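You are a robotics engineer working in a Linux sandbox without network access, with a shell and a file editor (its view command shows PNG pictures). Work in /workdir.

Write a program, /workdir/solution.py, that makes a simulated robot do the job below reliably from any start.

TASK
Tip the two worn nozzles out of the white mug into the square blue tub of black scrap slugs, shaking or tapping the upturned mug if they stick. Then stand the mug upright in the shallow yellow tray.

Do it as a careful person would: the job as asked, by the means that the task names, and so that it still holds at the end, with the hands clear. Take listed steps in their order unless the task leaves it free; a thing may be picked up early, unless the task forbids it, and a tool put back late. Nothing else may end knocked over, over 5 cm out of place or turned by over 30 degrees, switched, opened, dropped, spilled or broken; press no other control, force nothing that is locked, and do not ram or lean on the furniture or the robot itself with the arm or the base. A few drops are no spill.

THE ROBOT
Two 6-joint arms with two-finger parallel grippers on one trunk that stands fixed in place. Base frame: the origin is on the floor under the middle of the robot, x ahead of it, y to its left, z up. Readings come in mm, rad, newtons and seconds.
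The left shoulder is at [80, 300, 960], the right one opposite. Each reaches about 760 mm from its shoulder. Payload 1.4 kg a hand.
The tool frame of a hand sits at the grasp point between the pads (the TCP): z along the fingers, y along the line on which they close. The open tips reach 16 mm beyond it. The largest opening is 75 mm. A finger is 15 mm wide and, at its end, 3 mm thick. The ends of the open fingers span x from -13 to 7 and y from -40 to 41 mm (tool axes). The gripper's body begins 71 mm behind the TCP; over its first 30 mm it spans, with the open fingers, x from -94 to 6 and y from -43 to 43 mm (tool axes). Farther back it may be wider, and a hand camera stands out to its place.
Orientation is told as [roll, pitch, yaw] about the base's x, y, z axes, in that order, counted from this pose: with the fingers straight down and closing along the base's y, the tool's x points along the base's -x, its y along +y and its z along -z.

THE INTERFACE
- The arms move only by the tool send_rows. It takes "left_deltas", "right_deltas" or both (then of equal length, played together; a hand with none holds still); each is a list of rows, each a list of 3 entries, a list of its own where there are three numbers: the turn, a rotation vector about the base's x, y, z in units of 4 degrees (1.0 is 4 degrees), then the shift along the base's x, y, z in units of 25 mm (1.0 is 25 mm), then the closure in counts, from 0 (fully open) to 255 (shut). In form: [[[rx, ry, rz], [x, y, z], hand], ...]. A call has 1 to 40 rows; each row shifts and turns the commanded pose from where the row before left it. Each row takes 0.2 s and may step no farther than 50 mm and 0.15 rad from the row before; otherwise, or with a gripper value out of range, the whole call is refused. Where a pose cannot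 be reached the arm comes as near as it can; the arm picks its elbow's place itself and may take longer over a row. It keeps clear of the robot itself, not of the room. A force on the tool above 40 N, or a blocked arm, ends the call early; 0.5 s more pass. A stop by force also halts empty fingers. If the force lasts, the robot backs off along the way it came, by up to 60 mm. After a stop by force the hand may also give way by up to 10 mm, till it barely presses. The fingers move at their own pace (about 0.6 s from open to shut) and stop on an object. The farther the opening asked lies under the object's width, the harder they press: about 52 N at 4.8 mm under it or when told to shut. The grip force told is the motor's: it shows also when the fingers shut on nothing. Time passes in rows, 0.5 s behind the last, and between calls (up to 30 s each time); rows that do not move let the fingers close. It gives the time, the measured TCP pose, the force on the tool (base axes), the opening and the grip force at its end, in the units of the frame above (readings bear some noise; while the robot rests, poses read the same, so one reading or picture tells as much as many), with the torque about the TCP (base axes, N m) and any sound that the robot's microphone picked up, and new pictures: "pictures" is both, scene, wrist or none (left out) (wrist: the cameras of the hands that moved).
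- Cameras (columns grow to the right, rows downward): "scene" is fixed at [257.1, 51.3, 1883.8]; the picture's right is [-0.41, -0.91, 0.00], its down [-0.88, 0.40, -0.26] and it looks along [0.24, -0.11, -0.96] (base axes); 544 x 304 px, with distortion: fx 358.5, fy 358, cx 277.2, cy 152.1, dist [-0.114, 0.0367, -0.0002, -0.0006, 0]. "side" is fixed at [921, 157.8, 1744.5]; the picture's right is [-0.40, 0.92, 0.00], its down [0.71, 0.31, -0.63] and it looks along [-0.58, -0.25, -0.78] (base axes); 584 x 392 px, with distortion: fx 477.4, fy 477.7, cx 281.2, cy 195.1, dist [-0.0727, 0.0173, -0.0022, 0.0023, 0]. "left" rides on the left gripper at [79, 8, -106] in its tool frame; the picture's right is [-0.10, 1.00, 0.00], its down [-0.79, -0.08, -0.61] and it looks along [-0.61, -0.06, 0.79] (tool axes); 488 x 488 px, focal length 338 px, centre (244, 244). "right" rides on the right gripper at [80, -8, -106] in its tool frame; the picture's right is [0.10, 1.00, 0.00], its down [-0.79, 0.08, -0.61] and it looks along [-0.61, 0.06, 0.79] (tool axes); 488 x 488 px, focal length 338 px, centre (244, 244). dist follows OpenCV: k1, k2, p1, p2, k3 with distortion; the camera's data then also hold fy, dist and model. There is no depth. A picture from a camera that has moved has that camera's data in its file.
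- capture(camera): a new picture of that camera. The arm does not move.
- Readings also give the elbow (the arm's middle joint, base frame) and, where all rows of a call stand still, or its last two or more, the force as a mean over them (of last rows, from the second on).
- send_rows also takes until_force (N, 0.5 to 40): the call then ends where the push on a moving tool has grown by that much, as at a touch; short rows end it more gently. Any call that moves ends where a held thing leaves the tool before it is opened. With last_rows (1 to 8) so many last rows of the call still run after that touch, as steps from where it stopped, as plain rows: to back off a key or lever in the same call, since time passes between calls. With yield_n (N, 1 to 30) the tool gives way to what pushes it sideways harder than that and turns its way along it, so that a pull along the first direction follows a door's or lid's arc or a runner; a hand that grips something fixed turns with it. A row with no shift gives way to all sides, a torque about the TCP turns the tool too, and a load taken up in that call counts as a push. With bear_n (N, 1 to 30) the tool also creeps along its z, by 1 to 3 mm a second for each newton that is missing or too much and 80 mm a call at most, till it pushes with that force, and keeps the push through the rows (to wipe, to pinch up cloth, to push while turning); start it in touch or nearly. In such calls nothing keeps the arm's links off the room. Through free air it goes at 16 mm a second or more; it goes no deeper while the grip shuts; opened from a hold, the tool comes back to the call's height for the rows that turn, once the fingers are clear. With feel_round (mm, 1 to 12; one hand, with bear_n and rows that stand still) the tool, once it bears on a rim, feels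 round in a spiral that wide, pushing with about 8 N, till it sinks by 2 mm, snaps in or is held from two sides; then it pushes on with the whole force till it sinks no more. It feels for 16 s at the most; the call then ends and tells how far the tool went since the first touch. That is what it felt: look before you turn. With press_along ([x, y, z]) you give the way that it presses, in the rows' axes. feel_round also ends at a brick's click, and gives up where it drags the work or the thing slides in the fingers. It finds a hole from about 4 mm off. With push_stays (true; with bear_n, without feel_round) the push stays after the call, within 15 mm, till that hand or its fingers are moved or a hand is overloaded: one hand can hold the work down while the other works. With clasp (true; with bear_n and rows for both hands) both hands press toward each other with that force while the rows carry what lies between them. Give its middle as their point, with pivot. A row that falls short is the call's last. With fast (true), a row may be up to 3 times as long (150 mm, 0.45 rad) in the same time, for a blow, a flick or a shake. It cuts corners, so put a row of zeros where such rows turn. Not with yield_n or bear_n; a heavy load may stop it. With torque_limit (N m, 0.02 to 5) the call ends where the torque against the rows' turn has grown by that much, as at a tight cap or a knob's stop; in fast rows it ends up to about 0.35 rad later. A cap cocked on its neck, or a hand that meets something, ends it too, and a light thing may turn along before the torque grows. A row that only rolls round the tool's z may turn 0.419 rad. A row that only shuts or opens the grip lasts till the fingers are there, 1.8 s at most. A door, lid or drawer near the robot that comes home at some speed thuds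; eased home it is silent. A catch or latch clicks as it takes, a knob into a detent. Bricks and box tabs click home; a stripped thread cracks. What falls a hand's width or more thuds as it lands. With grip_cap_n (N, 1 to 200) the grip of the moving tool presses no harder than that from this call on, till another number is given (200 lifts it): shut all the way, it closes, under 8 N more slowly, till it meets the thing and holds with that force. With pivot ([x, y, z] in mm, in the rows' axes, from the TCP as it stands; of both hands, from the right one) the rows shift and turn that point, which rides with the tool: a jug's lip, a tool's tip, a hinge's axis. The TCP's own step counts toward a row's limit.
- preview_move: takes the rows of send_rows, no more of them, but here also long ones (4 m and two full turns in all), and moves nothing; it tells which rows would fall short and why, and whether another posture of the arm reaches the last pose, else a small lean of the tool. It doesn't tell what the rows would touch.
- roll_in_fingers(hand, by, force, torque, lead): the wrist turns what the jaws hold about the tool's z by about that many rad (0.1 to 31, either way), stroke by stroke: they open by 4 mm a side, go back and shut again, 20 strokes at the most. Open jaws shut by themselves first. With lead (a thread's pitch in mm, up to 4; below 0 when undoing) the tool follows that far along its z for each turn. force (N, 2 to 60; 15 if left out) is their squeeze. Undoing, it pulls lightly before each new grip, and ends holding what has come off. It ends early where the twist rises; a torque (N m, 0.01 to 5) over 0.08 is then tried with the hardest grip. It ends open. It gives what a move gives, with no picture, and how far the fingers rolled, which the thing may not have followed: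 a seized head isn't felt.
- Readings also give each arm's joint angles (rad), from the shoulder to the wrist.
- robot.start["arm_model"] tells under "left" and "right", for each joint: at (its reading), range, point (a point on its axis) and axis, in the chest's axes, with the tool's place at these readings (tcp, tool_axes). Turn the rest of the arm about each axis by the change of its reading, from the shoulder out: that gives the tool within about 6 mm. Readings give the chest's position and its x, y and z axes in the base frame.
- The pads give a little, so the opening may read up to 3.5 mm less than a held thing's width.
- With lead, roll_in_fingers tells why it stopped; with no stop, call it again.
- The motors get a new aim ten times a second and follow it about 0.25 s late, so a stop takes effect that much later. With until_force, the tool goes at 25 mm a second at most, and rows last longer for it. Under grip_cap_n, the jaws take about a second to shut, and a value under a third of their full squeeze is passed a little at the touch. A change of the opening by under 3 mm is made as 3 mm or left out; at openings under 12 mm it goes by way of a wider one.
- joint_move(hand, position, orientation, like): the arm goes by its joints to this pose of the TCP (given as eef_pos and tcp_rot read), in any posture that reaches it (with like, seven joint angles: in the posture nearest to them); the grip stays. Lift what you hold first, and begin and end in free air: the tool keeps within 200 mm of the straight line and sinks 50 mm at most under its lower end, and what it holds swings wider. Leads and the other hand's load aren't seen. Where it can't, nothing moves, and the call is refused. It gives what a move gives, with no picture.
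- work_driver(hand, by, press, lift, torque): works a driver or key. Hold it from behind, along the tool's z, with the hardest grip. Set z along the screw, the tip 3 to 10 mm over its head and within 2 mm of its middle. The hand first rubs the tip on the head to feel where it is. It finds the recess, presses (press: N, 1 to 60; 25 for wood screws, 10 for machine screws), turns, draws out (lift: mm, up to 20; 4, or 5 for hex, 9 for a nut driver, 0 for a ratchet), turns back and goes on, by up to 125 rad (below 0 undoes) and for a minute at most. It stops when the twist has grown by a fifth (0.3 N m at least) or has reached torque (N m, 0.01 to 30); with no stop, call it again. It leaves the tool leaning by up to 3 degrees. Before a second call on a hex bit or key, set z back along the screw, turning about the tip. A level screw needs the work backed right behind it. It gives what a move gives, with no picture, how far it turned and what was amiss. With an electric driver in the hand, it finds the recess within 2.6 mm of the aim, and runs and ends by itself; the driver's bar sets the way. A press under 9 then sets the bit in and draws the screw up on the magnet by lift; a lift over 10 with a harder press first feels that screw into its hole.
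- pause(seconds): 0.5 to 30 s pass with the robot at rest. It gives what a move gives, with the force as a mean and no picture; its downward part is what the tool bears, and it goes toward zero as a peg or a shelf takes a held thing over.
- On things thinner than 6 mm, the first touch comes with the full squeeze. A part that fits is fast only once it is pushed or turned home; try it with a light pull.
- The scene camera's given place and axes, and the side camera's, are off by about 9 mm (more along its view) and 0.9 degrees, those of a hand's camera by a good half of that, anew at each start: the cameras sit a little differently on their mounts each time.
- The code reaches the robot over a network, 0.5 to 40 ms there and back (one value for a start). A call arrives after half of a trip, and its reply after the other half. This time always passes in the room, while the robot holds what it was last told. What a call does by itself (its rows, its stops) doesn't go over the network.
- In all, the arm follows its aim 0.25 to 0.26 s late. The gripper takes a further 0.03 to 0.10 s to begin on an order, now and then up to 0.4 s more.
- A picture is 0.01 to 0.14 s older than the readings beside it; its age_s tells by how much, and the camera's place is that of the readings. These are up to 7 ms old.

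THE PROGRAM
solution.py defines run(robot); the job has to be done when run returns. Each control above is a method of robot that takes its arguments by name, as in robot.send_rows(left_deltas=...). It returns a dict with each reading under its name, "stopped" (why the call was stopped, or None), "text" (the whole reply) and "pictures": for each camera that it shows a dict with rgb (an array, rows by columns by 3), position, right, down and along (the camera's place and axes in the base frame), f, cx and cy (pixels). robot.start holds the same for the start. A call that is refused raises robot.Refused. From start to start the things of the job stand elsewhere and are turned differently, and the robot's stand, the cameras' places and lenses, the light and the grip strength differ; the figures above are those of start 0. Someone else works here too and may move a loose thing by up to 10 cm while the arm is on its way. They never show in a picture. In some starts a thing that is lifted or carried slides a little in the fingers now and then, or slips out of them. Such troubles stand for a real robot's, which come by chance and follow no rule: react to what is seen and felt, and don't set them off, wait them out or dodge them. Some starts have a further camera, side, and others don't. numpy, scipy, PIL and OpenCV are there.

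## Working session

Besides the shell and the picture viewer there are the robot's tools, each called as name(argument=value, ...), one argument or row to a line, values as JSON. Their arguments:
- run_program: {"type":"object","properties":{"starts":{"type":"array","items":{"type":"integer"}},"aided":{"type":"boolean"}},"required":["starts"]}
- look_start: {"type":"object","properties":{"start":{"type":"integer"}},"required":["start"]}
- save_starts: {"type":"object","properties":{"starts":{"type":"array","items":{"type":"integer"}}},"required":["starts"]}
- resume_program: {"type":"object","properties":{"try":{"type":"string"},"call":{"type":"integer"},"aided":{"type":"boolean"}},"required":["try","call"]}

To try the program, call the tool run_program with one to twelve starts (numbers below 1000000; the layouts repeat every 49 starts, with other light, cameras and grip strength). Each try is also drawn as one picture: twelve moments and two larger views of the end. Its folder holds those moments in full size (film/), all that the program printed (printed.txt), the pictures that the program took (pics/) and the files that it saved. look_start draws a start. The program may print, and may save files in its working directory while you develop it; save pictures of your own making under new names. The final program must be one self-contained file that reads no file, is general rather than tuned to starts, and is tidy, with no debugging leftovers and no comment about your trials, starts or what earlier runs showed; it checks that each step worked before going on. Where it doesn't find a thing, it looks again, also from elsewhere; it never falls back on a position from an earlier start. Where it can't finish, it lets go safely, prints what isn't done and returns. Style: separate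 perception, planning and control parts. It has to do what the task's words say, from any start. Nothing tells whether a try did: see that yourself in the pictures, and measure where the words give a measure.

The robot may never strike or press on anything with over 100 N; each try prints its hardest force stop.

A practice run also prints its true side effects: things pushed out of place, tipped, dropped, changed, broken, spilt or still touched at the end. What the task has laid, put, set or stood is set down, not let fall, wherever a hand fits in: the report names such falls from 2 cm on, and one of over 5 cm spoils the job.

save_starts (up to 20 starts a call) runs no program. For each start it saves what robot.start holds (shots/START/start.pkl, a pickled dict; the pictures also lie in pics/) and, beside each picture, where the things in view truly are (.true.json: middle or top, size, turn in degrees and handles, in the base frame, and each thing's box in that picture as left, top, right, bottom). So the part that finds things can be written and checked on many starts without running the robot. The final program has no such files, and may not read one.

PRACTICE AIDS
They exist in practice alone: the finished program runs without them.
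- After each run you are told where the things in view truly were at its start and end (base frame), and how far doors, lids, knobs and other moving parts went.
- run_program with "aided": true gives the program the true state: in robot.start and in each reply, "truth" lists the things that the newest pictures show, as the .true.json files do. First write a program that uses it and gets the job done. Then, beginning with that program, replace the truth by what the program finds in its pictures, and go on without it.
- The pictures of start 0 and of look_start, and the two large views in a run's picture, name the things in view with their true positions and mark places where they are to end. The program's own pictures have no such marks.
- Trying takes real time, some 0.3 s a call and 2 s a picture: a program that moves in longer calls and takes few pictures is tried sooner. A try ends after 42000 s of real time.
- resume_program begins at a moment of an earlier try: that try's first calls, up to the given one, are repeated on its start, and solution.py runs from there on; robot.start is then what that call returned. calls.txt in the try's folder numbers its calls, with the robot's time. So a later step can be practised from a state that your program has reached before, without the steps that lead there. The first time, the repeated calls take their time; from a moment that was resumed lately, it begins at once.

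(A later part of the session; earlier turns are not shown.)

```bash
cd /workdir/dev && cat p_perc.py
```

```text
# ---------------------------------------------------------------- perception

WORKSPACE_CENTRE = np.array([480.0, 0.0, 850.0])
WORKSPACE_HALF = np.array([330.0, 600.0, 250.0])
BLOOM = 0.45  # pixels by which a bright or strongly coloured patch spreads over its edge
SURE, LIKELY = 0.62, 0.4  # merit of a fit that proves a thing anywhere, and one that is expected near by


class View:
    """One picture with its camera model and the channels that the shapes are found in."""

    def __init__(self, name, picture):
        self.name = name
        self.fixed = name not in ("left", "right")
        axes = np.array([picture["right"], picture["down"], picture["along"]], float).T
        self.pose = Pose(np.array(picture["position"], float), Rotation.from_matrix(axes).as_matrix())
        self.focal = np.array([picture["f"], picture.get("fy", picture["f"])], float)
        self.centre = np.array([picture["cx"], picture["cy"]], float) - 0.5
        self.dist = np.array(picture.get("dist", np.zeros(5)), float)
        self.rgb = self._balanced(picture["rgb"].astype(np.float32))
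        red, green, blue = cv2.split(cv2.GaussianBlur(self.rgb, (0, 0), 0.7))
        self.channel = {"white": (red + green + blue) / 3,
                        "blue": np.maximum(blue - (red + green) / 2, 0),
                        "yellow": np.maximum(np.minimum(red, green) - blue, 0)}
        self.purity = {colour: image / (self.channel["white"] + 8) for colour, image in self.channel.items()}

    @staticmethod
    def _balanced(rgb):
        """Take out the colour cast, judged from the bright, nearly grey pixels."""
        high, low = rgb.max(2), rgb.min(2)
        pale = (high - low < 0.3 * high) & (high > 0.45 * np.percentile(high, 99)) & (high < 250)
        if pale.sum() < 500:
            return rgb
        cast = np.median(rgb[pale] / rgb[pale].mean(1, keepdims=True), axis=0)
        return rgb / cast.astype(np.float32)

    def project(self, points):
        """Pixels of points; those that the lens cannot see land far outside."""
        local = self.pose.local(points)
        depth = np.maximum(local[..., 2], 1.0)
        x, y = local[..., 0] / depth, local[..., 1] / depth
        r2 = x * x + y * y
        k1, k2, p1, p2, k3 = self.dist
        gain = np.where(r2 < 2.0, 1 + r2 * (k1 + r2 * (k2 + r2 * k3)), 5.0)
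        lens = np.stack([x * gain + 2 * p1 * x * y + p2 * (r2 + 2 * x * x),
                         y * gain + p1 * (r2 + 2 * y * y) + 2 * p2 * x * y], -1)
        return np.clip(lens * self.focal + self.centre, -1e4, 1e4)

    def rays(self, pixels):
        plain = cv2.undistortPoints(((pixels - self.centre) / self.focal)[:, None], np.eye(3), self.dist)
        return unit(np.c_[plain[:, 0], np.ones(len(pixels))]) @ self.pose.R.T

    def mm_per_pixel(self, points):
        return np.maximum(self.pose.local(points)[..., 2], 20.0) / self.focal[0]

    def sample(self, image, points):
        """Values of a channel at a grid of points; nan where the picture ends."""
        pixels = self.project(points).astype(np.float32)
        return cv2.remap(image, pixels, None, cv2.INTER_LINEAR,
                         borderMode=cv2.BORDER_CONSTANT, borderValue=np.nan)

    def contrast(self, colour, on, off, step):
        """By what factor (as a logarithm) a colour, blurred over `step` pixels, is stronger at `on` than at `off`."""
        image = np.log(cv2.GaussianBlur(self.channel[colour], (0, 0), 0.4 * step) + 8)
        return np.nan_to_num(self.sample(image, on) - self.sample(image, off))


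class Vessel:
    """An open vessel, known by its rim, which runs round a rectangle with round corners."""

    def __init__(self, name, colour, half, corner, wall, height, symmetry):
        self.name, self.colour, self.half = name, colour, np.array(half)
        self.wall, self.height, self.symmetry = wall, height, symmetry
        angle = (np.arange(4)[:, None] + np.linspace(0, 1, 12)).ravel() * np.pi / 2
        away = np.c_[np.cos(angle), np.sin(angle), np.zeros(48)]
        side = np.repeat([[1, 1], [-1, 1], [-1, -1], [1, -1]], 12, axis=0)
        rim = np.c_[side * (self.half - corner), np.full(48, height)] + corner * away
        run = np.cumsum(np.linalg.norm(rim - np.roll(rim, 1, axis=0), axis=1) + 1e-6)
        at = np.arange(56) * run[-1] / 56
        self.rim, self.away = (np.transpose([np.interp(at, run, c, period=run[-1]) for c in v.T])
                               for v in (rim, away))

    def outline(self, pose, eye):
        """Points on the rim's outer edge, and normals that lead off it across the line of sight."""
        points, away = pose.place(self.rim), self.away @ pose.R.T
        normals = unit(np.cross(np.cross(pose.R[:, 2], away), points - eye))
        return points, normals * np.where((normals * away).sum(1) < 0, -1, 1)[:, None]

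    def edges(self, view, lines):
        """How steeply the rim's colour falls along each line; 1 is the least that counts."""
        profile = view.sample(view.channel[self.colour], lines)
        return np.nan_to_num((profile[:, :-4] - profile[:, 4:]) / (2.5 + 0.04 * profile[:, :-4]))


class Bin(Vessel):
    """A box of one strong colour, with a flange round its rim."""
    flange_depth = 4.0

    def outline(self, pose, eye):
        points, normals = super().outline(pose, eye)
        return points - self.flange_depth * np.outer(normals @ pose.R[:, 2] < 0, pose.R[:, 2]), normals

    def coloured(self, view, points):
        return view.sample(view.purity[self.colour], points) > 0.25

    def edges(self, view, lines):
        return super().edges(view, lines) * self.coloured(view, lines[:, :-4])

    def evidence(self, view, points, normals, step):
        """Up to 1: how much each of some outlines looks like this rim, blurred over `step` pixels."""
        gap = normals * (0.8 + 0.6 * step) * view.mm_per_pixel(points)[..., None]
        drop = view.contrast(self.colour, points - 0.7 * gap, points + gap, step)
        return (self.coloured(view, points - 0.7 * gap) * np.tanh(drop / 0.4)).mean(1)


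class Mug(Vessel):
    """A mug, whose rim is a bright ring round its darker inside.  Its x points to the handle."""
    handle = np.array([[48, 0, 17], [57, 0, 22], [65, 0, 31], [70, 0, 42], [72, 0, 54],
                       [72, 0, 66], [67, 0, 76], [61, 0, 81], [55, 0, 83], [47, 0, 81]], float)

    def outline(self, pose, eye):
        points, normals = super().outline(pose, eye)
        return np.r_[points, points - self.wall * self.away @ pose.R.T], np.r_[normals, -normals]

    def evidence(self, view, points, normals, step):
        middle = (points + np.roll(points, points.shape[1] // 2, axis=1)) / 2
        gap = normals * (1.2 + 0.6 * step) * view.mm_per_pixel(points)[..., None]
        outer, inner = np.split(view.contrast(self.colour, middle, points + gap, step), 2, axis=1)
        return (np.tanh(inner / 0.12) + np.tanh(np.minimum(inner, outer) / 0.08)).mean(1) / 2


class HeldMug:
    """The mug as the hand that holds it sees it: flanks, foot and lip, but for what handle and fingers hide."""

    def __init__(self, pose, eye):
        self.shown = np.ones(60, bool)
        sight = self.outline(pose, eye)[0] - eye
        handle = pose.place(MUG.handle) - eye
        share = np.minimum(handle @ sight.T / (sight ** 2).sum(1), 1)
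        self.shown = np.linalg.norm(share[..., None] * sight - handle[:, None], axis=2).min(0) > 10
        self.on_lip = (np.arange(60) >= 34)[self.shown]

    def outline(self, pose, eye):
        eye, radius, lip, foot = pose.local(eye), MUG.half[0], MUG.wall / 2, 4.0
        facing = np.arctan2(eye[1], eye[0])
        half = np.arccos(min(radius / np.hypot(eye[0], eye[1]), 1.0))

        def rounded_edge(angles, height, rounding, side):
            centres = heading(angles) * (radius - rounding) + height * UP
            normals = unit(np.cross(heading(angles + np.pi / 2), centres - eye))
            normals *= np.where(normals[:, 2:] * side < 0, -1, 1)
            return centres + rounding * normals, normals

        near = facing + half * np.linspace(-0.9, 0.9, 18)
        far = facing + np.linspace(1.2 * half, 2.7, 8) if eye[2] > MUG.height else near[-8:]
        flanks = heading(facing + np.repeat([-half, half], 10))
        parts = [(radius * flanks + np.outer(np.tile(np.linspace(10, 90, 10), 2), UP), flanks),
                 rounded_edge(near[2:-2], foot, foot, -1), rounded_edge(np.r_[near, far], MUG.height - lip, lip, 1)]
        points, normals = (np.concatenate(part)[self.shown] for part in zip(*parts))
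        return pose.place(points), normals @ pose.R.T

    def edges(self, view, lines):
        """The lip is lighter than what lies beyond it; elsewhere the ground may be lighter or darker."""
        profile = view.sample(view.channel["white"], lines)
        fall = np.nan_to_num((profile[:, :-4] - profile[:, 4:]) / (1.5 + 0.025 * profile[:, :-4]))
        return np.where(self.on_lip[:, None], fall, np.abs(fall))

    def evidence(self, view, points, normals, step):
        gap = normals * (1 + 0.6 * step) * view.mm_per_pixel(points)[..., None]
        fall = view.contrast("white", points - gap, points + gap, step)
        return np.tanh(np.where(self.on_lip, fall, np.abs(fall)) / 0.2).mean(1)


class Fingers:
    """The two dark fingertips as their own hand's camera sees them, in the tool's frame."""
    height = 0.0
    corners = np.array([[6.5, 11.1, -20], [6.5, 6.8, -9], [6.5, 2.4, 16], [6.5, 0, 16], [-5, 0, 16], [-26, 0, -12]])

    def __init__(self, gap):
        at = np.concatenate([k + (np.arange(n) + 0.5) / n for k, n in enumerate((6, 12, 2, 5, 14))])
        side = np.transpose([np.interp(at, range(len(self.corners)), c) for c in self.corners.T])
        side, along = side + [0, gap / 2, 0], np.diff(self.corners, axis=0)[at.astype(int)]
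        self.points = np.r_[side, side * [1, -1, 1]]
        self.along = np.r_[along, along * [-1, 1, -1]]

    def outline(self, pose, eye):
        points = pose.place(self.points)
        return points, unit(np.cross(points - eye, self.along @ pose.R.T))

    def edges(self, view, lines):
        profile = view.sample(view.channel["white"], lines)
        return np.nan_to_num((profile[:, 4:] - profile[:, :-4]) / (2.5 + 0.15 * profile[:, :-4]))

    def evidence(self, view, points, normals, step):
        gap = normals * (1 + step) * view.mm_per_pixel(points)[..., None]
        return np.tanh(view.contrast("white", points + gap, points - gap, step) / 0.3).mean(1)


TUB = Bin("tub", "blue", (78.8, 78.8), 10.5, 6.8, 70.0, np.pi / 2)
TRAY = Bin("tray", "yellow", (88.3, 68.3), 10.5, 6.3, 30.0, np.pi)
MUG = Mug("mug", "white", (39.0, 39.0), 39.0, 4.0, 95.0, 0.0)


@dataclass
class Sighting:
    """A fitted pose and how well the picture backs it."""
    pose: Pose
    support: float  # share of the outline that lies on edges
    merit: float    # the same, averaged with how much the outline looks like the shape
    doubt: float    # mm by which the edges leave the place open


def match_edges(view, shape, pose, span):
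    """For each outline point: how far out (mm) the picture's edge lies, and whether there is one."""
    points, normals = shape.outline(pose, view.pose.p)
    scale = view.mm_per_pixel(points)
    steps = np.arange(-span - 1.5, span + 1.6, 0.5)
    strength = shape.edges(view, points[:, None] + normals[:, None] * (scale[:, None] * steps)[..., None])
    before, here, after = strength[:, :-2], strength[:, 1:-1], strength[:, 2:]
    steps = steps[3:-3]
    merit = np.where((here >= before) & (here >= after) & (here > 1), np.sqrt(np.abs(here)), 0)
    best = np.argmax(merit / (1 + (steps / span) ** 2), axis=1)
    row = np.arange(len(points))
    a, b, c = before[row, best], here[row, best], after[row, best]
    offset = steps[best] + 0.25 * (c - a) / np.maximum(2 * b - a - c, 1e-6) - BLOOM
    return points, normals, offset * scale, merit[row, best] > 0


def fit_outline(view, shape, pose, slack, spans):
    """Move a shape onto the picture's edges.  `slack` is how far its shift and turn may err."""
    slack, moved = np.array(slack, float), np.zeros(6)
    for span in spans:
        points, normals, offset, found = match_edges(view, shape, pose, span)
        scale, pivot = view.mm_per_pixel(points), points.mean(0)
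        design = np.c_[normals, np.cross(points - pivot, normals)] * slack / scale[:, None]
        wanted = np.where(found, offset / scale, 0)
        change = np.zeros(6)
        for width in np.geomspace(span, max(0.6, span / 5), 5):
            weight = found / (1 + ((wanted - design @ change) / width) ** 2) ** 2
            stiffness = design.T @ (design * weight[:, None]) + np.eye(6)
            change = np.linalg.solve(stiffness, design.T @ (weight * wanted) - moved)
        moved += change
        shift, rotation = (change * slack)[:3], turn((change * slack)[3:])
        pose = Pose(pivot + shift + rotation @ (pose.p - pivot), rotation @ pose.R)
    support = np.mean(found & (np.abs(wanted - design @ change) < 1.2))
    spread = np.sqrt(np.diag(np.linalg.inv(stiffness))) * slack
    points, normals = shape.outline(pose, view.pose.p)
    evidence = shape.evidence(view, points[None], normals, 1.5)[0]
    return Sighting(pose, support, (support + evidence) / 2, np.linalg.norm(spread[:3]))


def candidates(view, shape, poses, plane, reach, step):
    """The likeliest of some poses, shifted within a plane over a grid of `step` pixels."""
    pitch = step * view.mm_per_pixel(poses[0].place(shape.height * UP))
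    axis = np.arange(-reach, reach + pitch, pitch)
    shifts = np.stack(np.meshgrid(axis, axis), -1).reshape(-1, 2) @ plane
    scores = []
    for pose in poses:
        points, normals = (v[::2] for v in shape.outline(pose, view.pose.p))
        parts = np.array_split(shifts, 1 + len(shifts) // 8000)
        scores.append(np.concatenate([shape.evidence(view, points + s[:, None], normals, step) for s in parts]))
    best, which = np.max(scores, axis=0), np.argmax(scores, axis=0)
    peaks = np.flatnonzero(best == maximum_filter(best.reshape(len(axis), -1), 5).ravel())
    return [(best[k], poses[which[k]].shifted(shifts[k])) for k in peaks]


def best_fit(view, shape, found, step, slack):
    """Fit the few best candidates and keep the one that the picture backs most."""
    spans = [max(2, round(share * step)) for share in (2, 1.5, 1, 0.7, 0.5, 0)]
    fits = [fit_outline(view, shape, pose, slack, spans) for _, pose in sorted(found, key=lambda c: -c[0])[:5]]
    return max(fits, key=lambda sighting: sighting.merit)


def grid_step(view, shape, centre):
    return max(1.0, shape.half[0] / 15 / view.mm_per_pixel(centre + shape.height * UP))


def search(view, shape, centre, reach, rise=0.0):
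    """The best fit of an upright vessel within `reach` of `centre`, whose level may be off by `rise`."""
    step, sight = grid_step(view, shape, centre), centre - view.pose.p
    layers = int(np.ceil(10 * rise / max(-sight[2], 100)))
    found = []
    for layer in range(-layers, layers + 1):
        middle = centre + sight * layer / max(layers, 1) * rise / max(-sight[2], 100)
        poses = [Pose.level(middle, yaw) for yaw in np.arange(0, shape.symmetry + 1e-6, np.pi / 18)]
        found += candidates(view, shape, poses, np.eye(3)[:2], reach, step)
    lean = 0.015 if view.fixed else 0.08
    return best_fit(view, shape, found, step, [30, 30, max(rise, 0.3), lean, lean, 0.2])


def track(view, shape, pose, reach):
    """The best fit of a vessel that is within `reach` of a known pose."""
    step = grid_step(view, shape, pose.p)
    found = candidates(view, shape, [pose], view.pose.R.T[:2], reach, step)
    return best_fit(view, shape, found, step, [reach, reach, reach, 0.05, 0.05, 0.1])


def search_leaning(view, centre, reach):
    """The best fit of a mug that leans on something near `centre`."""
    step = 1.5 * grid_step(view, MUG, centre)
    turns = [turn(tilt * heading(way)) for tilt in (0.25, 0.45, 0.65) for way in np.arange(0, 6.2, np.pi / 5)]
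    poses = [Pose(centre + (MUG.height + 5) * UP - MUG.height * R[:, 2], R) for R in turns]
    found = candidates(view, MUG, poses, np.eye(3)[:2], reach, step)
    return best_fit(view, MUG, found, step, [30, 30, 20, 0.2, 0.2, 0.01])


def search_by_colour(view, shape):
    """Fits of a bin at an unknown level: each patch of its colour is put as far off as its size tells."""
    patches = cv2.findContours((view.purity[shape.colour] > 0.35).astype(np.uint8),
                               cv2.RETR_EXTERNAL, cv2.CHAIN_APPROX_SIMPLE)[0]
    for patch in sorted(patches, key=cv2.contourArea)[-5:]:
        moments = cv2.moments(cv2.convexHull(patch))
        if moments["m00"] < 200:
            continue
        ray = view.rays(np.array([[moments["m10"], moments["m01"]]]) / moments["m00"])[0]
        trial = Pose.level(view.pose.p + 1000 * ray - shape.height / 2 * UP)
        corners = view.project(trial.place(np.r_[shape.rim, shape.rim * [0.9, 0.9, 0]]))
        area = cv2.contourArea(cv2.convexHull(corners.astype(np.float32)))
        centre = view.pose.p + 1000 * np.sqrt(area / moments["m00"]) * ray - shape.height / 2 * UP
        if ray[2] < -0.2 and np.all(np.abs(centre - WORKSPACE_CENTRE) < WORKSPACE_HALF):
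            yield search(view, shape, centre, 40, rise=0.08 * (view.pose.p[2] - centre[2]))


def find_mount(view, tool, gap):
    """The hand camera's pose in the tool's frame, from where it sees the fingertips; None if it doesn't."""
    fingers = Fingers(gap)
    poses = [tool.shifted(depth * view.pose.R[:, 2]) for depth in range(-24, 25, 4)]
    found = candidates(view, fingers, poses, view.pose.R.T[:2], 16, 3)
    fit = best_fit(view, fingers, found, 3, [6, 6, 6, 0.012, 0.012, 0.012])
    return fit.pose.inverse() @ view.pose if fit.support > 0.8 else None


def find_held(view, tool, held):
    """The mug in the fingers, where it may have slid along its axis and turned about the closing line."""
    shape, fits = HeldMug(tool @ held, view.pose.p), []
    for pivot in np.radians(np.arange(-20, 21, 4)):
        poses = [tool @ Pose(np.zeros(3), turn([0, pivot, 0])) @ held @ Pose.level(-slide * UP)
                 for slide in np.arange(-10, 48, 1.5)]
        points, normals = (np.array(part) for part in zip(*(shape.outline(pose, view.pose.p) for pose in poses)))
        likeliest = poses[np.argmax(shape.evidence(view, points, normals, 4))]
        fits.append(fit_outline(view, shape, likeliest, [3, 3, 3, 0.05, 0.05, 0.001], (16, 12, 8, 5, 3, 2)))
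    return max(fits, key=lambda fit: fit.merit)


def handle_scores(view, foot, yaws):
    """For each yaw, how much a bright handle stands out from a mug that stands at `foot`."""
    image = np.log(view.channel["white"] + 8)
    arc = MUG.handle[3:]
    turns = Rotation.from_rotvec(np.outer(yaws, UP)).as_matrix().transpose(0, 2, 1)
    points, along = foot.place(arc @ turns), np.gradient(arc, axis=0) @ turns @ foot.R.T
    aside = unit(np.cross(along, points - view.pose.p)) * (8 + 2 * view.mm_per_pixel(points))[..., None]
    middle = view.sample(image, points)
    stands_out = np.minimum(middle - view.sample(image, points + aside), middle - view.sample(image, points - aside))
    sight = foot.local(points[:, :, None] + unit(view.pose.p - points)[:, :, None] * np.arange(5, 130, 10)[:, None])
    hidden = ((np.hypot(sight[..., 0], sight[..., 1]) < MUG.half[0]) & (sight[..., 2] < MUG.height)).any(2)
    return np.where(hidden | np.isnan(stands_out), 0.2, np.tanh(np.maximum(stands_out, -0.03) / 0.12)).mean(1)


def warmth_in(view, tub, fingers):
    """How warm the colours are that show through the tub's opening, at one pixel a mm, but for the fingers."""
    red, green, blue = cv2.split(cv2.GaussianBlur(view.rgb, (0, 0), 2.0))
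    warmth = (red - blue) / ((red + green + blue) / 3 + 10)
    for finger in np.split(fingers, 2):
        hull = cv2.convexHull(view.project(finger).astype(np.int32))
        cv2.polylines(cv2.fillPoly(warmth, [hull], -1.0), [hull], True, -1.0, thickness=20)
    axis = np.arange(-72.0, 73.0)
    opening = tub.place(np.dstack([*np.meshgrid(axis, axis), np.full((len(axis), len(axis)), TUB.height)]))
    return np.nan_to_num(view.sample(warmth, opening), nan=-1.0)


def count_nozzles(warmth, warmest_scrap):
    """0, 1 or 2: the nozzles are warmer in colour than tub and slugs, and two spread farther than one can."""
    patches = cv2.morphologyEx((warmth > warmest_scrap).astype(np.uint8), cv2.MORPH_OPEN, np.ones((4, 4), np.uint8))
    if not patches.any():
        return 0
    return 1 if 2 * cv2.minEnclosingCircle(cv2.findNonZero(patches))[1] < 31 else 2


class Bench:
    """Where the things stand, in the frame of the first camera that shows any of them."""

    def __init__(self):
        self.level = None
        self.poses = {}
        self.shifts = {}

    def complete(self):
        return len(self.poses) == 3

    def add(self, view):
        """Take in what a new view shows, after lining it up with what is known."""
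        bins = {}
        for shape in (TUB, TRAY):
            fits = [fit for fit in search_by_colour(view, shape) if fit.support > 0.75]
            if fits:
                bins[shape] = max(fits, key=lambda fit: fit.merit)
        if bins:
            level = np.average([f.pose.p[2] for f in bins.values()], weights=[f.doubt ** -2 for f in bins.values()])
            feet = {shape: search(view, shape, on_level(view, fit.pose, shape, level), 20).pose
                    for shape, fit in bins.items()}
            self.level = level if self.level is None else self.level
            known = [self.poses[shape].p - foot.p for shape, foot in feet.items() if shape in self.poses]
            shift = np.mean(known, axis=0) if known else (self.level - level) * UP
            if view.fixed:
                self.shifts[view.name] = shift
            view.pose = view.pose.shifted(shift)
            for shape, foot in feet.items():
                self.poses.setdefault(shape, Pose.level(foot.p + shift, foot.yaw))
        if self.level is not None:
            for shape in (TUB, TRAY, MUG):
                if shape not in self.poses:
                    self.look_for(shape, [view], np.r_[WORKSPACE_CENTRE[:2], self.level], 480, SURE)

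    def lined_up(self, views):
        """Those views of fixed cameras whose error is known, with that error taken out."""
        views = [view for view in views if view.name in self.shifts]
        for view in views:
            view.pose = view.pose.shifted(self.shifts[view.name])
        return views

    def look_for(self, shape, views, centre, reach, least):
        """Note where the view that shows a thing best has it; False if none shows it well enough."""
        fits = [search(view, shape, centre, reach) for view in views]
        fits = [fit for fit in fits if fit.merit > least and fit.doubt < 4]
        if fits:
            pose = max(fits, key=lambda fit: min(fit.merit, 0.8)).pose
            self.poses[shape] = Pose.level(np.r_[pose.p[:2], centre[2]], pose.yaw)
        return bool(fits)


def on_level(view, pose, shape, level):
    """Where a vessel would stand on `level` for its rim to show at the same place in the view."""
    sight = pose.place(shape.height * UP) - view.pose.p
    return pose.p + sight * (level - pose.p[2]) / sight[2]
```

```bash
cd /workdir/dev && cat p_log.py mk.sh l.sh sum.py; ls ../runs/022_start38
```

```text
# ---- practice only
import pickle, builtins, time, traceback, sys
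np.set_printoptions(linewidth=200, suppress=True)
_f = open('dbg.txt', 'w'); _S = {'truth': {}, 'shots': [], 'job': None, 'clock': 0}
def _p(*a): builtins.print(*a, file=_f, flush=True)
def _r(v, n=0): return str(np.round(np.asarray(v, float), n).tolist()).replace('.0,', ',').replace('.0]', ']').replace(' ', '')
def _where():
    return '>'.join(f.name for f in traceback.extract_stack() if f.name in Job.__dict__ and f.name not in ('do', 'fixed_views', 'attempt', 'look_at'))
def _truemug(T):
    m = [t for t in T if t['name'] == 'mug']
    if not m: return ''
    m = m[0]; c = np.array(m['centre']) - 19 * heading(np.radians(m['yaw']))
    return f"mug {_r(c - [0, 0, 47.5])} y{m['yaw']:.0f} t{m['tilt']:.0f} noz " + ' '.join(_r(t['centre']) for t in T if t['name'] == 'flush nozzle')
class _Spy:
    def __init__(s, r): s._r = r; s.start = r.start; s.Refused = r.Refused
    def send_rows(s, **k):
        rep = s._r.send_rows(**k); side = 'left' if 'left_deltas' in k else 'right'; j = _S['job']
        a = j.arm if j.arm.side == side else j.helper; a._read(rep); w = a.chain.tool(a.aim); t = a.tool
        x = [l for l in rep['text'].split('\n') if not l.startswith(('left_', 'right_', 'chest', 'clock', 'truth')) and 'joints allow' not in l and l.strip()]
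        _p(f"{rep['clock']:5.1f} {side[0]} {_where()} n{len(k[side + '_deltas'])} at{_r(t.p)} e{_r(t.p - w.p + a.trim)}{_r(np.degrees(rotvec_of(t.R @ w.R.T)))} g{rep[side + '_finger_gap']} F{_r(rep[side + '_wrist_force'])}", rep['stopped'] or '', x or '')
        return rep
    def capture(s, camera):
        rep = s._r.capture(camera=camera); j = _S['job']; a = j.helper if camera == j.helper.side else j.arm
        m = None if j.arm.held is None else j.arm.tool @ j.arm.held
        _S['shots'].append(dict(where=_where(), name=camera, pic=rep['pictures'][camera], truth=rep.get('truth'), tool=(a.tool.p, a.tool.R), mount=(a.mount.p, a.mount.R), gap=a.gap,
            held=None if j.arm.held is None else (j.arm.held.p, j.arm.held.R), offset=j.offset, bench={k.name: (v.p, v.R) for k, v in j.bench.poses.items()}, shifts=dict(j.bench.shifts)))
        _p(f"   cap#{len(_S['shots']) - 1} {camera} {_where()}", _truemug(rep.get('truth') or []) if camera != 'side' else '', '' if m is None or camera == 'side' else f'| think {_r(m.p)} t{np.degrees(m.tilt):.0f}')
        return rep
    def __getattr__(s, n): return getattr(s._r, n)
def _wrap(name, fmt):
    f = globals()[name]
    def g(*a, **k):
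        r = f(*a, **k)
        if sys._getframe(1).f_code.co_name not in ('search_by_colour', '<dictcomp>', 'plan_pinch', '<genexpr>'): _p('     ', name, fmt(r, *a))
        return r
    globals()[name] = g
_fit = lambda r, v, s, *a: f"{v.name} {s.name} {_r(r.pose.p)} y{np.degrees(r.pose.yaw):.0f} t{np.degrees(r.pose.tilt):.1f} sup{r.support:.2f} mer{r.merit:.2f} d{r.doubt:.1f}"
_wrap('search', _fit); _wrap('track', _fit)
_wrap('plan_pinch', lambda r, c, g, m, *a: f"pitch {np.degrees(-np.arcsin(r.R[2, 2])):.0f} mug {_r(m.p)} y{np.degrees(m.yaw):.0f} t{np.degrees(m.tilt):.0f}")
_wrap('search_leaning', lambda r, v, *a: _fit(r, v, MUG))
def _hold(r, v, tool, held):
    h = r.pose.inverse() @ tool; f = _S['job'].first_hold; _S['shots'][-1]['fit'] = (r.pose.p, r.pose.R)
    return f"depth {95 - h.p[2]:.0f} moved {_r(f.R.T @ (h.p - f.p))} rot {_r(np.degrees(rotvec_of(h.R.T @ f.R)))} sup{r.support:.2f} mer{r.merit:.2f} at {_r(r.pose.p)} t{np.degrees(r.pose.tilt):.0f} off {_r(_S['job'].offset)}"
_wrap('find_held', _hold)
_wrap('count_nozzles', lambda r, w, t: f"{r} thr {t:.2f} area {(w > t).sum()}")
def print(*a): builtins.print(*a); _p('PRINT', *a)
_wrap('plan_stand', lambda r, c, g, *a: f"{_r(r.p)} room {room_in_tray(g.things[TRAY], r):.0f}")
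_wrap('plan_pour', lambda r, *a: f"{_r(np.degrees(r[0]))} {_r(np.degrees(r[-1]))}")
_init = Job.__init__
def _init2(s, r): _S['job'] = s; _init(s, r)
Job.__init__ = _init2
_run = run
def run(robot):
    if NOSIDE: robot.start['pictures'].pop('side', None)
    try: _run(_Spy(robot))
    except Exception: _p(traceback.format_exc()); raise
    finally: pickle.dump(_S['shots'], open('shots.pkl', 'wb'))
#!/bin/bash
# mk.sh [log [noside]]
cd /workdir/dev
cat p_head.py p_perc.py p_plan.py p_ctrl.py p_job.py > /workdir/solution.py
if [ "$1" = log ]; then cat p_log.py >> /workdir/solution.py; if [ -n "$2" ]; then echo "NOSIDE = True"; else echo "NOSIDE = False"; fi >> /workdir/solution.py; fi
python -m py_compile /workdir/solution.py
#!/bin/bash
# l.sh RUN from to : compact log between clock times
awk -v a=$2 -v b=$3 '/^ *[0-9]+\.[0-9] [lr] /{t=$1+0} t>=a&&t<=b' /workdir/runs/$1/dbg.txt | grep -v "cap#.*side\|search s" | sed 's/ noz [^|]*//; s/| think.*//; s/measure_hold/mh/; s/ F\[[^]]*\]//; s/ off \[.*//; s/  */ /g' | cut -c1-140
import sys,glob,re,pickle
for d in sorted(sum((glob.glob(f'/workdir/runs/{r}*') for r in sys.argv[1:]),[])):
    L=open(d+'/dbg.txt').read().split('\n'); o=[]; last=None
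    for l in L:
        if m:=re.search(r'plan_pinch pitch (\d+).* t(\d+)',l): o.append(f'P{m[1]}'+(f'/t{m[2]}' if int(m[2])>4 else '')); last=None
        if m:=re.search(r'find_held depth (-?\d+).*rot \[-?\d+,(-?\d+),.*mer([\d.]+)',l):
            k=(int(m[1]),int(m[2]))
            if float(m[3])<.7: o.append(f'?{k[0]},{k[1]}m{m[3]}')
            elif not last or abs(k[0]-last[0])+abs(k[1]-last[1])>2: o.append(f'{k[0]},{k[1]}'); last=k
        if 'plan_pour' in l and (not o or o[-1]!='|'): o.append('|')
        if m:=re.search(r'count_nozzles (\d).*area (\d+)',l): o.append(f'N{m[1]}({m[2]})')
        if l.startswith('PRINT') and 'Done' not in l: o.append('<'+l[6:].replace('Starting afresh: ','').replace('the left arm did not finish a move: ','')[:62]+'>')
        if 'Error' in l: o.append(l)
        if 'search_leaning' in l: o.append('lean')
        if 'out of reach' in l and 'PRINT' not in l: o.append('short')
    print(d.split('/')[-1],' '.join(o))
calls.txt
dbg.txt
film
film.png
pics
printed.txt
shots.pkl
solution.py
```

```bash
cd /workdir/dev && ./l.sh 022_start38 20 150
```

```text
 20.9 r look_into_tub>park n20 at[302,-450,1060] e[2,0,-0][0,0,-0] g75.0 
 search right tub [605,-177,853] y78 t2.0 sup0.93 mer0.93 d0.6
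 24.8 l locate_mug n15 at[449,136,1071] e[-1,-0,1][-0,-0,-0] g75.0 
 cap#5 left locate_mug mug [571,125,860] y180 t0
 search left mug [559,122,861] y-0 t2.9 sup1.00 mer0.99 d1.5
 cap#6 scene locate_mug mug [571,125,860] y180 t0
 search left tray [574,-15,861] y3 t2.8 sup0.86 mer0.81 d2.5
 plan_pinch pitch 50 mug [563,132,863] y-175 t0
 29.2 l pick_up n7 at[553,169,1029] e[-3,-2,4][0,0,-0] g46.0 
 cap#8 left pick_up>track_mug mug [571,125,860] y180 t0
 track left mug [571,126,860] y-175 t1.4 sup0.94 mer0.96 d0.6
 31.0 l pick_up n6 at[582,162,997] e[-5,-1,1][0,0,-0] g46.0 
 32.3 l pick_up n4 at[588,162,998] e[1,-1,2][0,-0,-0] g46.0 
 33.7 l pick_up n4 at[590,163,998] e[3,1,3][0,-0,0] g46.0 
 35.0 l pick_up n4 at[588,163,992] e[1,1,-4][0,0,0] g46.0 
 cap#9 left pick_up>track_mug mug [571,125,860] y180 t0
 track left mug [572,127,859] y-175 t0.2 sup0.85 mer0.88 d0.4
 37.2 l pick_up n8 at[590,161,934] e[2,2,4][-0,-0,-0] g46.0 
 38.6 l pick_up n4 at[589,160,930] e[1,1,0][-0,-0,-0] g46.0 
 40.1 l pick_up n4 at[589,160,930] e[1,0,0][0,-1,-0] g9.9 
 cap#10 left pick_up>mh mug [576,130,860] y-175 t1
 find_held depth 24 moved [4,-1,-3] rot [0,1,-1] sup0.78 mer0.76 at [577,127,859] t0
 42.2 l pick_up n7 at[590,159,931] e[2,-0,1][-0,-1,-0] g9.9 
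 plan_stand [577,-7,863] room 23
 44.0 l pour>carry n6 at[591,158,967] e[1,-0,-13][-0,0,0] g9.9 
 45.3 l pour>carry n4 at[589,158,973] e[-1,-0,-7][-0,1,0] g9.9 
 cap#11 left pour>carry>mh mug [575,130,902] y-175 t1
 find_held depth 25 moved [3,-2,-1] rot [0,-1,-1] sup0.81 mer0.73 at [578,126,903] t1
 47.3 l pour>carry n6 at[594,113,987] e[0,2,8][-1,-1,0] g9.9 
 48.6 l pour>carry n4 at[592,112,980] e[-1,0,1][-0,-0,0] g9.9 
 cap#12 left pour>carry>mh mug [577,84,910] y-179 t1
 find_held depth 25 moved [3,-2,-1] rot [0,-1,-1] sup0.78 mer0.69 at [578,81,910] t1
 50.6 l pour>carry n6 at[593,66,982] e[-2,-0,4][-1,-1,0] g8.1 
 cap#13 left pour>carry>mh mug [580,36,908] y-179 t5
 find_held depth 23 moved [5,-1,-5] rot [-0,-5,0] sup0.87 mer0.86 at [585,32,910] t6
 52.7 l pour>carry n7 at[589,26,985] e[-0,0,5][-0,-1,0] g7.9 
 cap#14 left pour>carry>mh mug [575,-5,910] y177 t6
 find_held depth 22 moved [5,-1,-6] rot [0,-7,-0] sup0.91 mer0.89 at [580,-10,914] t7
 cap#15 scene pour>moved mug [575,-5,910] y177 t6
 plan_pour [38,63,27,13,84,-39] [37,75,44,-59,54,-113]
 57.8 l pour n18 at[645,-132,1065] e[2,4,7][-1,-0,0] g7.0 
 cap#17 left pour>mh mug [649,-165,964] y125 t56
 find_held depth 19 moved [10,-1,-14] rot [8,-13,8] sup0.89 mer0.83 at [683,-175,1004] t58
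 cap#18 scene pour>moved mug [649,-165,964] y125 t56
 plan_pour [38,62,27,16,87,-37] [39,74,48,-59,64,-113]
 66.8 l pour n38 at[593,-178,1099] e[-3,4,12][-1,-1,0] g7.0 ['heard: thud, thud']
 72.5 l pour n26 at[638,-138,1050] e[2,-4,-4][-1,-1,-1] g7.0 
 cap#20 left pour>mh mug [638,-174,948] y127 t54
 find_held depth 19 moved [12,-2,-17] rot [11,-13,12] sup0.87 mer0.84 at [674,-180,988] t56
PRINT Starting afresh: the arm cannot stand the mug in the tray
PRINT While letting go: the arm cannot stand the mug in the tray
 74.7 l let_go>release n4 at[640,-140,1068] e[3,-6,15][-2,-3,-1] g46.2 
 76.7 l let_go>release n7 at[638,-139,1091] e[-1,1,3][0,0,0] g46.2 
 78.0 r let_go>park n4 at[302,-449,1059] e[2,1,-0][0,0,0] g75.0 
 84.3 l let_go>park n29 at[301,452,1058] e[1,2,-0][0,-0,-0] g46.2 
 90.5 l locate_mug n28 at[510,-76,1045] e[-1,2,3][-1,-0,0] g46.2 
 cap#21 left locate_mug mug [635,-172,874] y124 t34
 search left mug [629,-170,848] y0 t2.7 sup0.61 mer0.54 d2.3
 search_leaning left mug [668,-159,875] y3 t27.0 sup0.43 mer0.45 d2.2
 cap#22 scene locate_mug mug [635,-172,874] y124 t34
100.5 l locate_mug n35 at[500,-57,1092] e[-0,-0,-6][1,0,-0] g46.2 
 cap#24 left locate_mug mug [635,-172,874] y124 t34
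 search left mug [610,-154,854] y0 t2.5 sup0.54 mer0.50 d2.2
 search_leaning left mug [633,-175,885] y8 t26.9 sup0.82 mer0.90 d1.4
 cap#25 scene locate_mug mug [635,-172,874] y124 t34
 search left tray [552,-8,859] y-0 t4.6 sup0.84 mer0.84 d1.2
 plan_pinch pitch 45 mug [649,-172,894] y-88 t30
108.8 l pick_up n21 at[589,-88,1016] e[2,1,-9][0,1,0] g46.2 
 cap#27 left pick_up>track_mug mug [635,-172,874] y124 t34
 track left mug [652,-186,896] y-92 t35.9 sup0.83 mer0.91 d0.6
110.4 l pick_up n5 at[611,-111,1013] e[-3,-0,3][0,0,0] g46.2 
111.8 l pick_up n4 at[613,-111,1009] e[-1,0,-1][0,0,0] g46.2 
 cap#28 left pick_up>track_mug mug [635,-172,874] y124 t34
 track left mug [657,-184,894] y-92 t36.2 sup0.80 mer0.87 d0.4
114.0 l pick_up n8 at[647,-132,964] e[0,-1,5][-0,-0,0] g46.2 
115.3 l pick_up n4 at[647,-132,964] e[0,-1,5][-0,-0,0] g46.2 
116.6 l pick_up n4 at[647,-131,962] e[0,-0,3][-0,-0,0] g46.2 
118.0 l pick_up n4 at[647,-131,962] e[0,-0,3][-0,-0,0] g46.2 
119.5 l pick_up n4 at[646,-132,959] e[-1,-1,0][-1,-0,-0] g11.7 
 cap#29 left pick_up>mh mug [635,-173,874] y129 t30
 find_held depth 29 moved [7,-3,7] rot [-0,-18,1] sup0.15 mer0.14 at [667,-188,915] t54
122.2 l pick_up n10 at[646,-133,961] e[-1,-2,2][-1,-0,-0] g11.7 
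 plan_stand [578,-8,868] room 14
PRINT Starting afresh: a straight move leaves the arm's reach
 plan_stand [578,-8,868] room 14
126.2 l let_go>put_back>over_tray n16 at[588,23,984] e[0,-2,-6][0,1,-1] g11.4 
 cap#30 left let_go>put_back>over_tray>mh mug [576,-13,908] y161 t6
 find_held depth 17 moved [1,-1,-4] rot [0,4,-0] sup0.63 mer0.53 at [576,-12,908] t4
 cap#31 left let_go>put_back>mh mug [576,-13,908] y161 t6
 find_held depth 17 moved [0,-2,-2] rot [1,3,-1] sup0.55 mer0.49 at [576,-11,908] t3
 plan_stand [578,-8,868] room 14
127.9 l let_go>put_back>carry n4 at[588,23,985] e[0,-2,-6][0,1,-1] g11.4 
 cap#32 left let_go>put_back>carry>mh mug [576,-13,908] y161 t6
 find_held depth 17 moved [2,-1,-4] rot [0,4,-0] sup0.58 mer0.50 at [576,-12,908] t4
130.0 l let_go>put_back>lower n7 at[588,24,953] e[0,-2,-5][0,1,-1] g11.4 
131.3 l let_go>put_back>lower n4 at[588,24,956] e[1,-2,-2][-0,0,-0] g11.4 
 cap#33 left let_go>put_back>lower>mh mug [577,-12,880] y161 t6
 find_held depth 17 moved [1,-1,-4] rot [-0,4,-0] sup0.63 mer0.60 at [577,-11,879] t4
134.3 l let_go>put_back>lower n11 at[586,26,944] e[-2,1,2][0,1,-0] g11.4 
135.8 l let_go>release n4 at[585,26,944] e[-2,1,2][0,1,-0] g45.5 
138.7 l let_go>release n11 at[585,26,1041] e[-0,-0,4][-0,-0,0] g45.5 
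140.0 r let_go>park n4 at[301,-449,1061] e[1,1,-4][0,0,-0] g75.0 
144.8 l let_go>park n21 at[302,453,1065] e[2,3,1][0,-0,0] g45.5 
149.5 l locate_mug n21 at[462,25,1070] e[-0,3,6][-1,-0,1] g45.5 
 cap#34 left locate_mug mug [570,-11,864] y156 t0
 search left mug [558,-13,866] y0 t2.5 sup0.97 mer0.98 d1.4
 cap#35 scene locate_mug mug [570,-11,864] y156 t0
 search left tray [562,-16,859] y-2 t1.5 sup0.71 mer0.70 d1.6
 plan_pinch pitch 45 mug [562,-6,867] y155 t0
```

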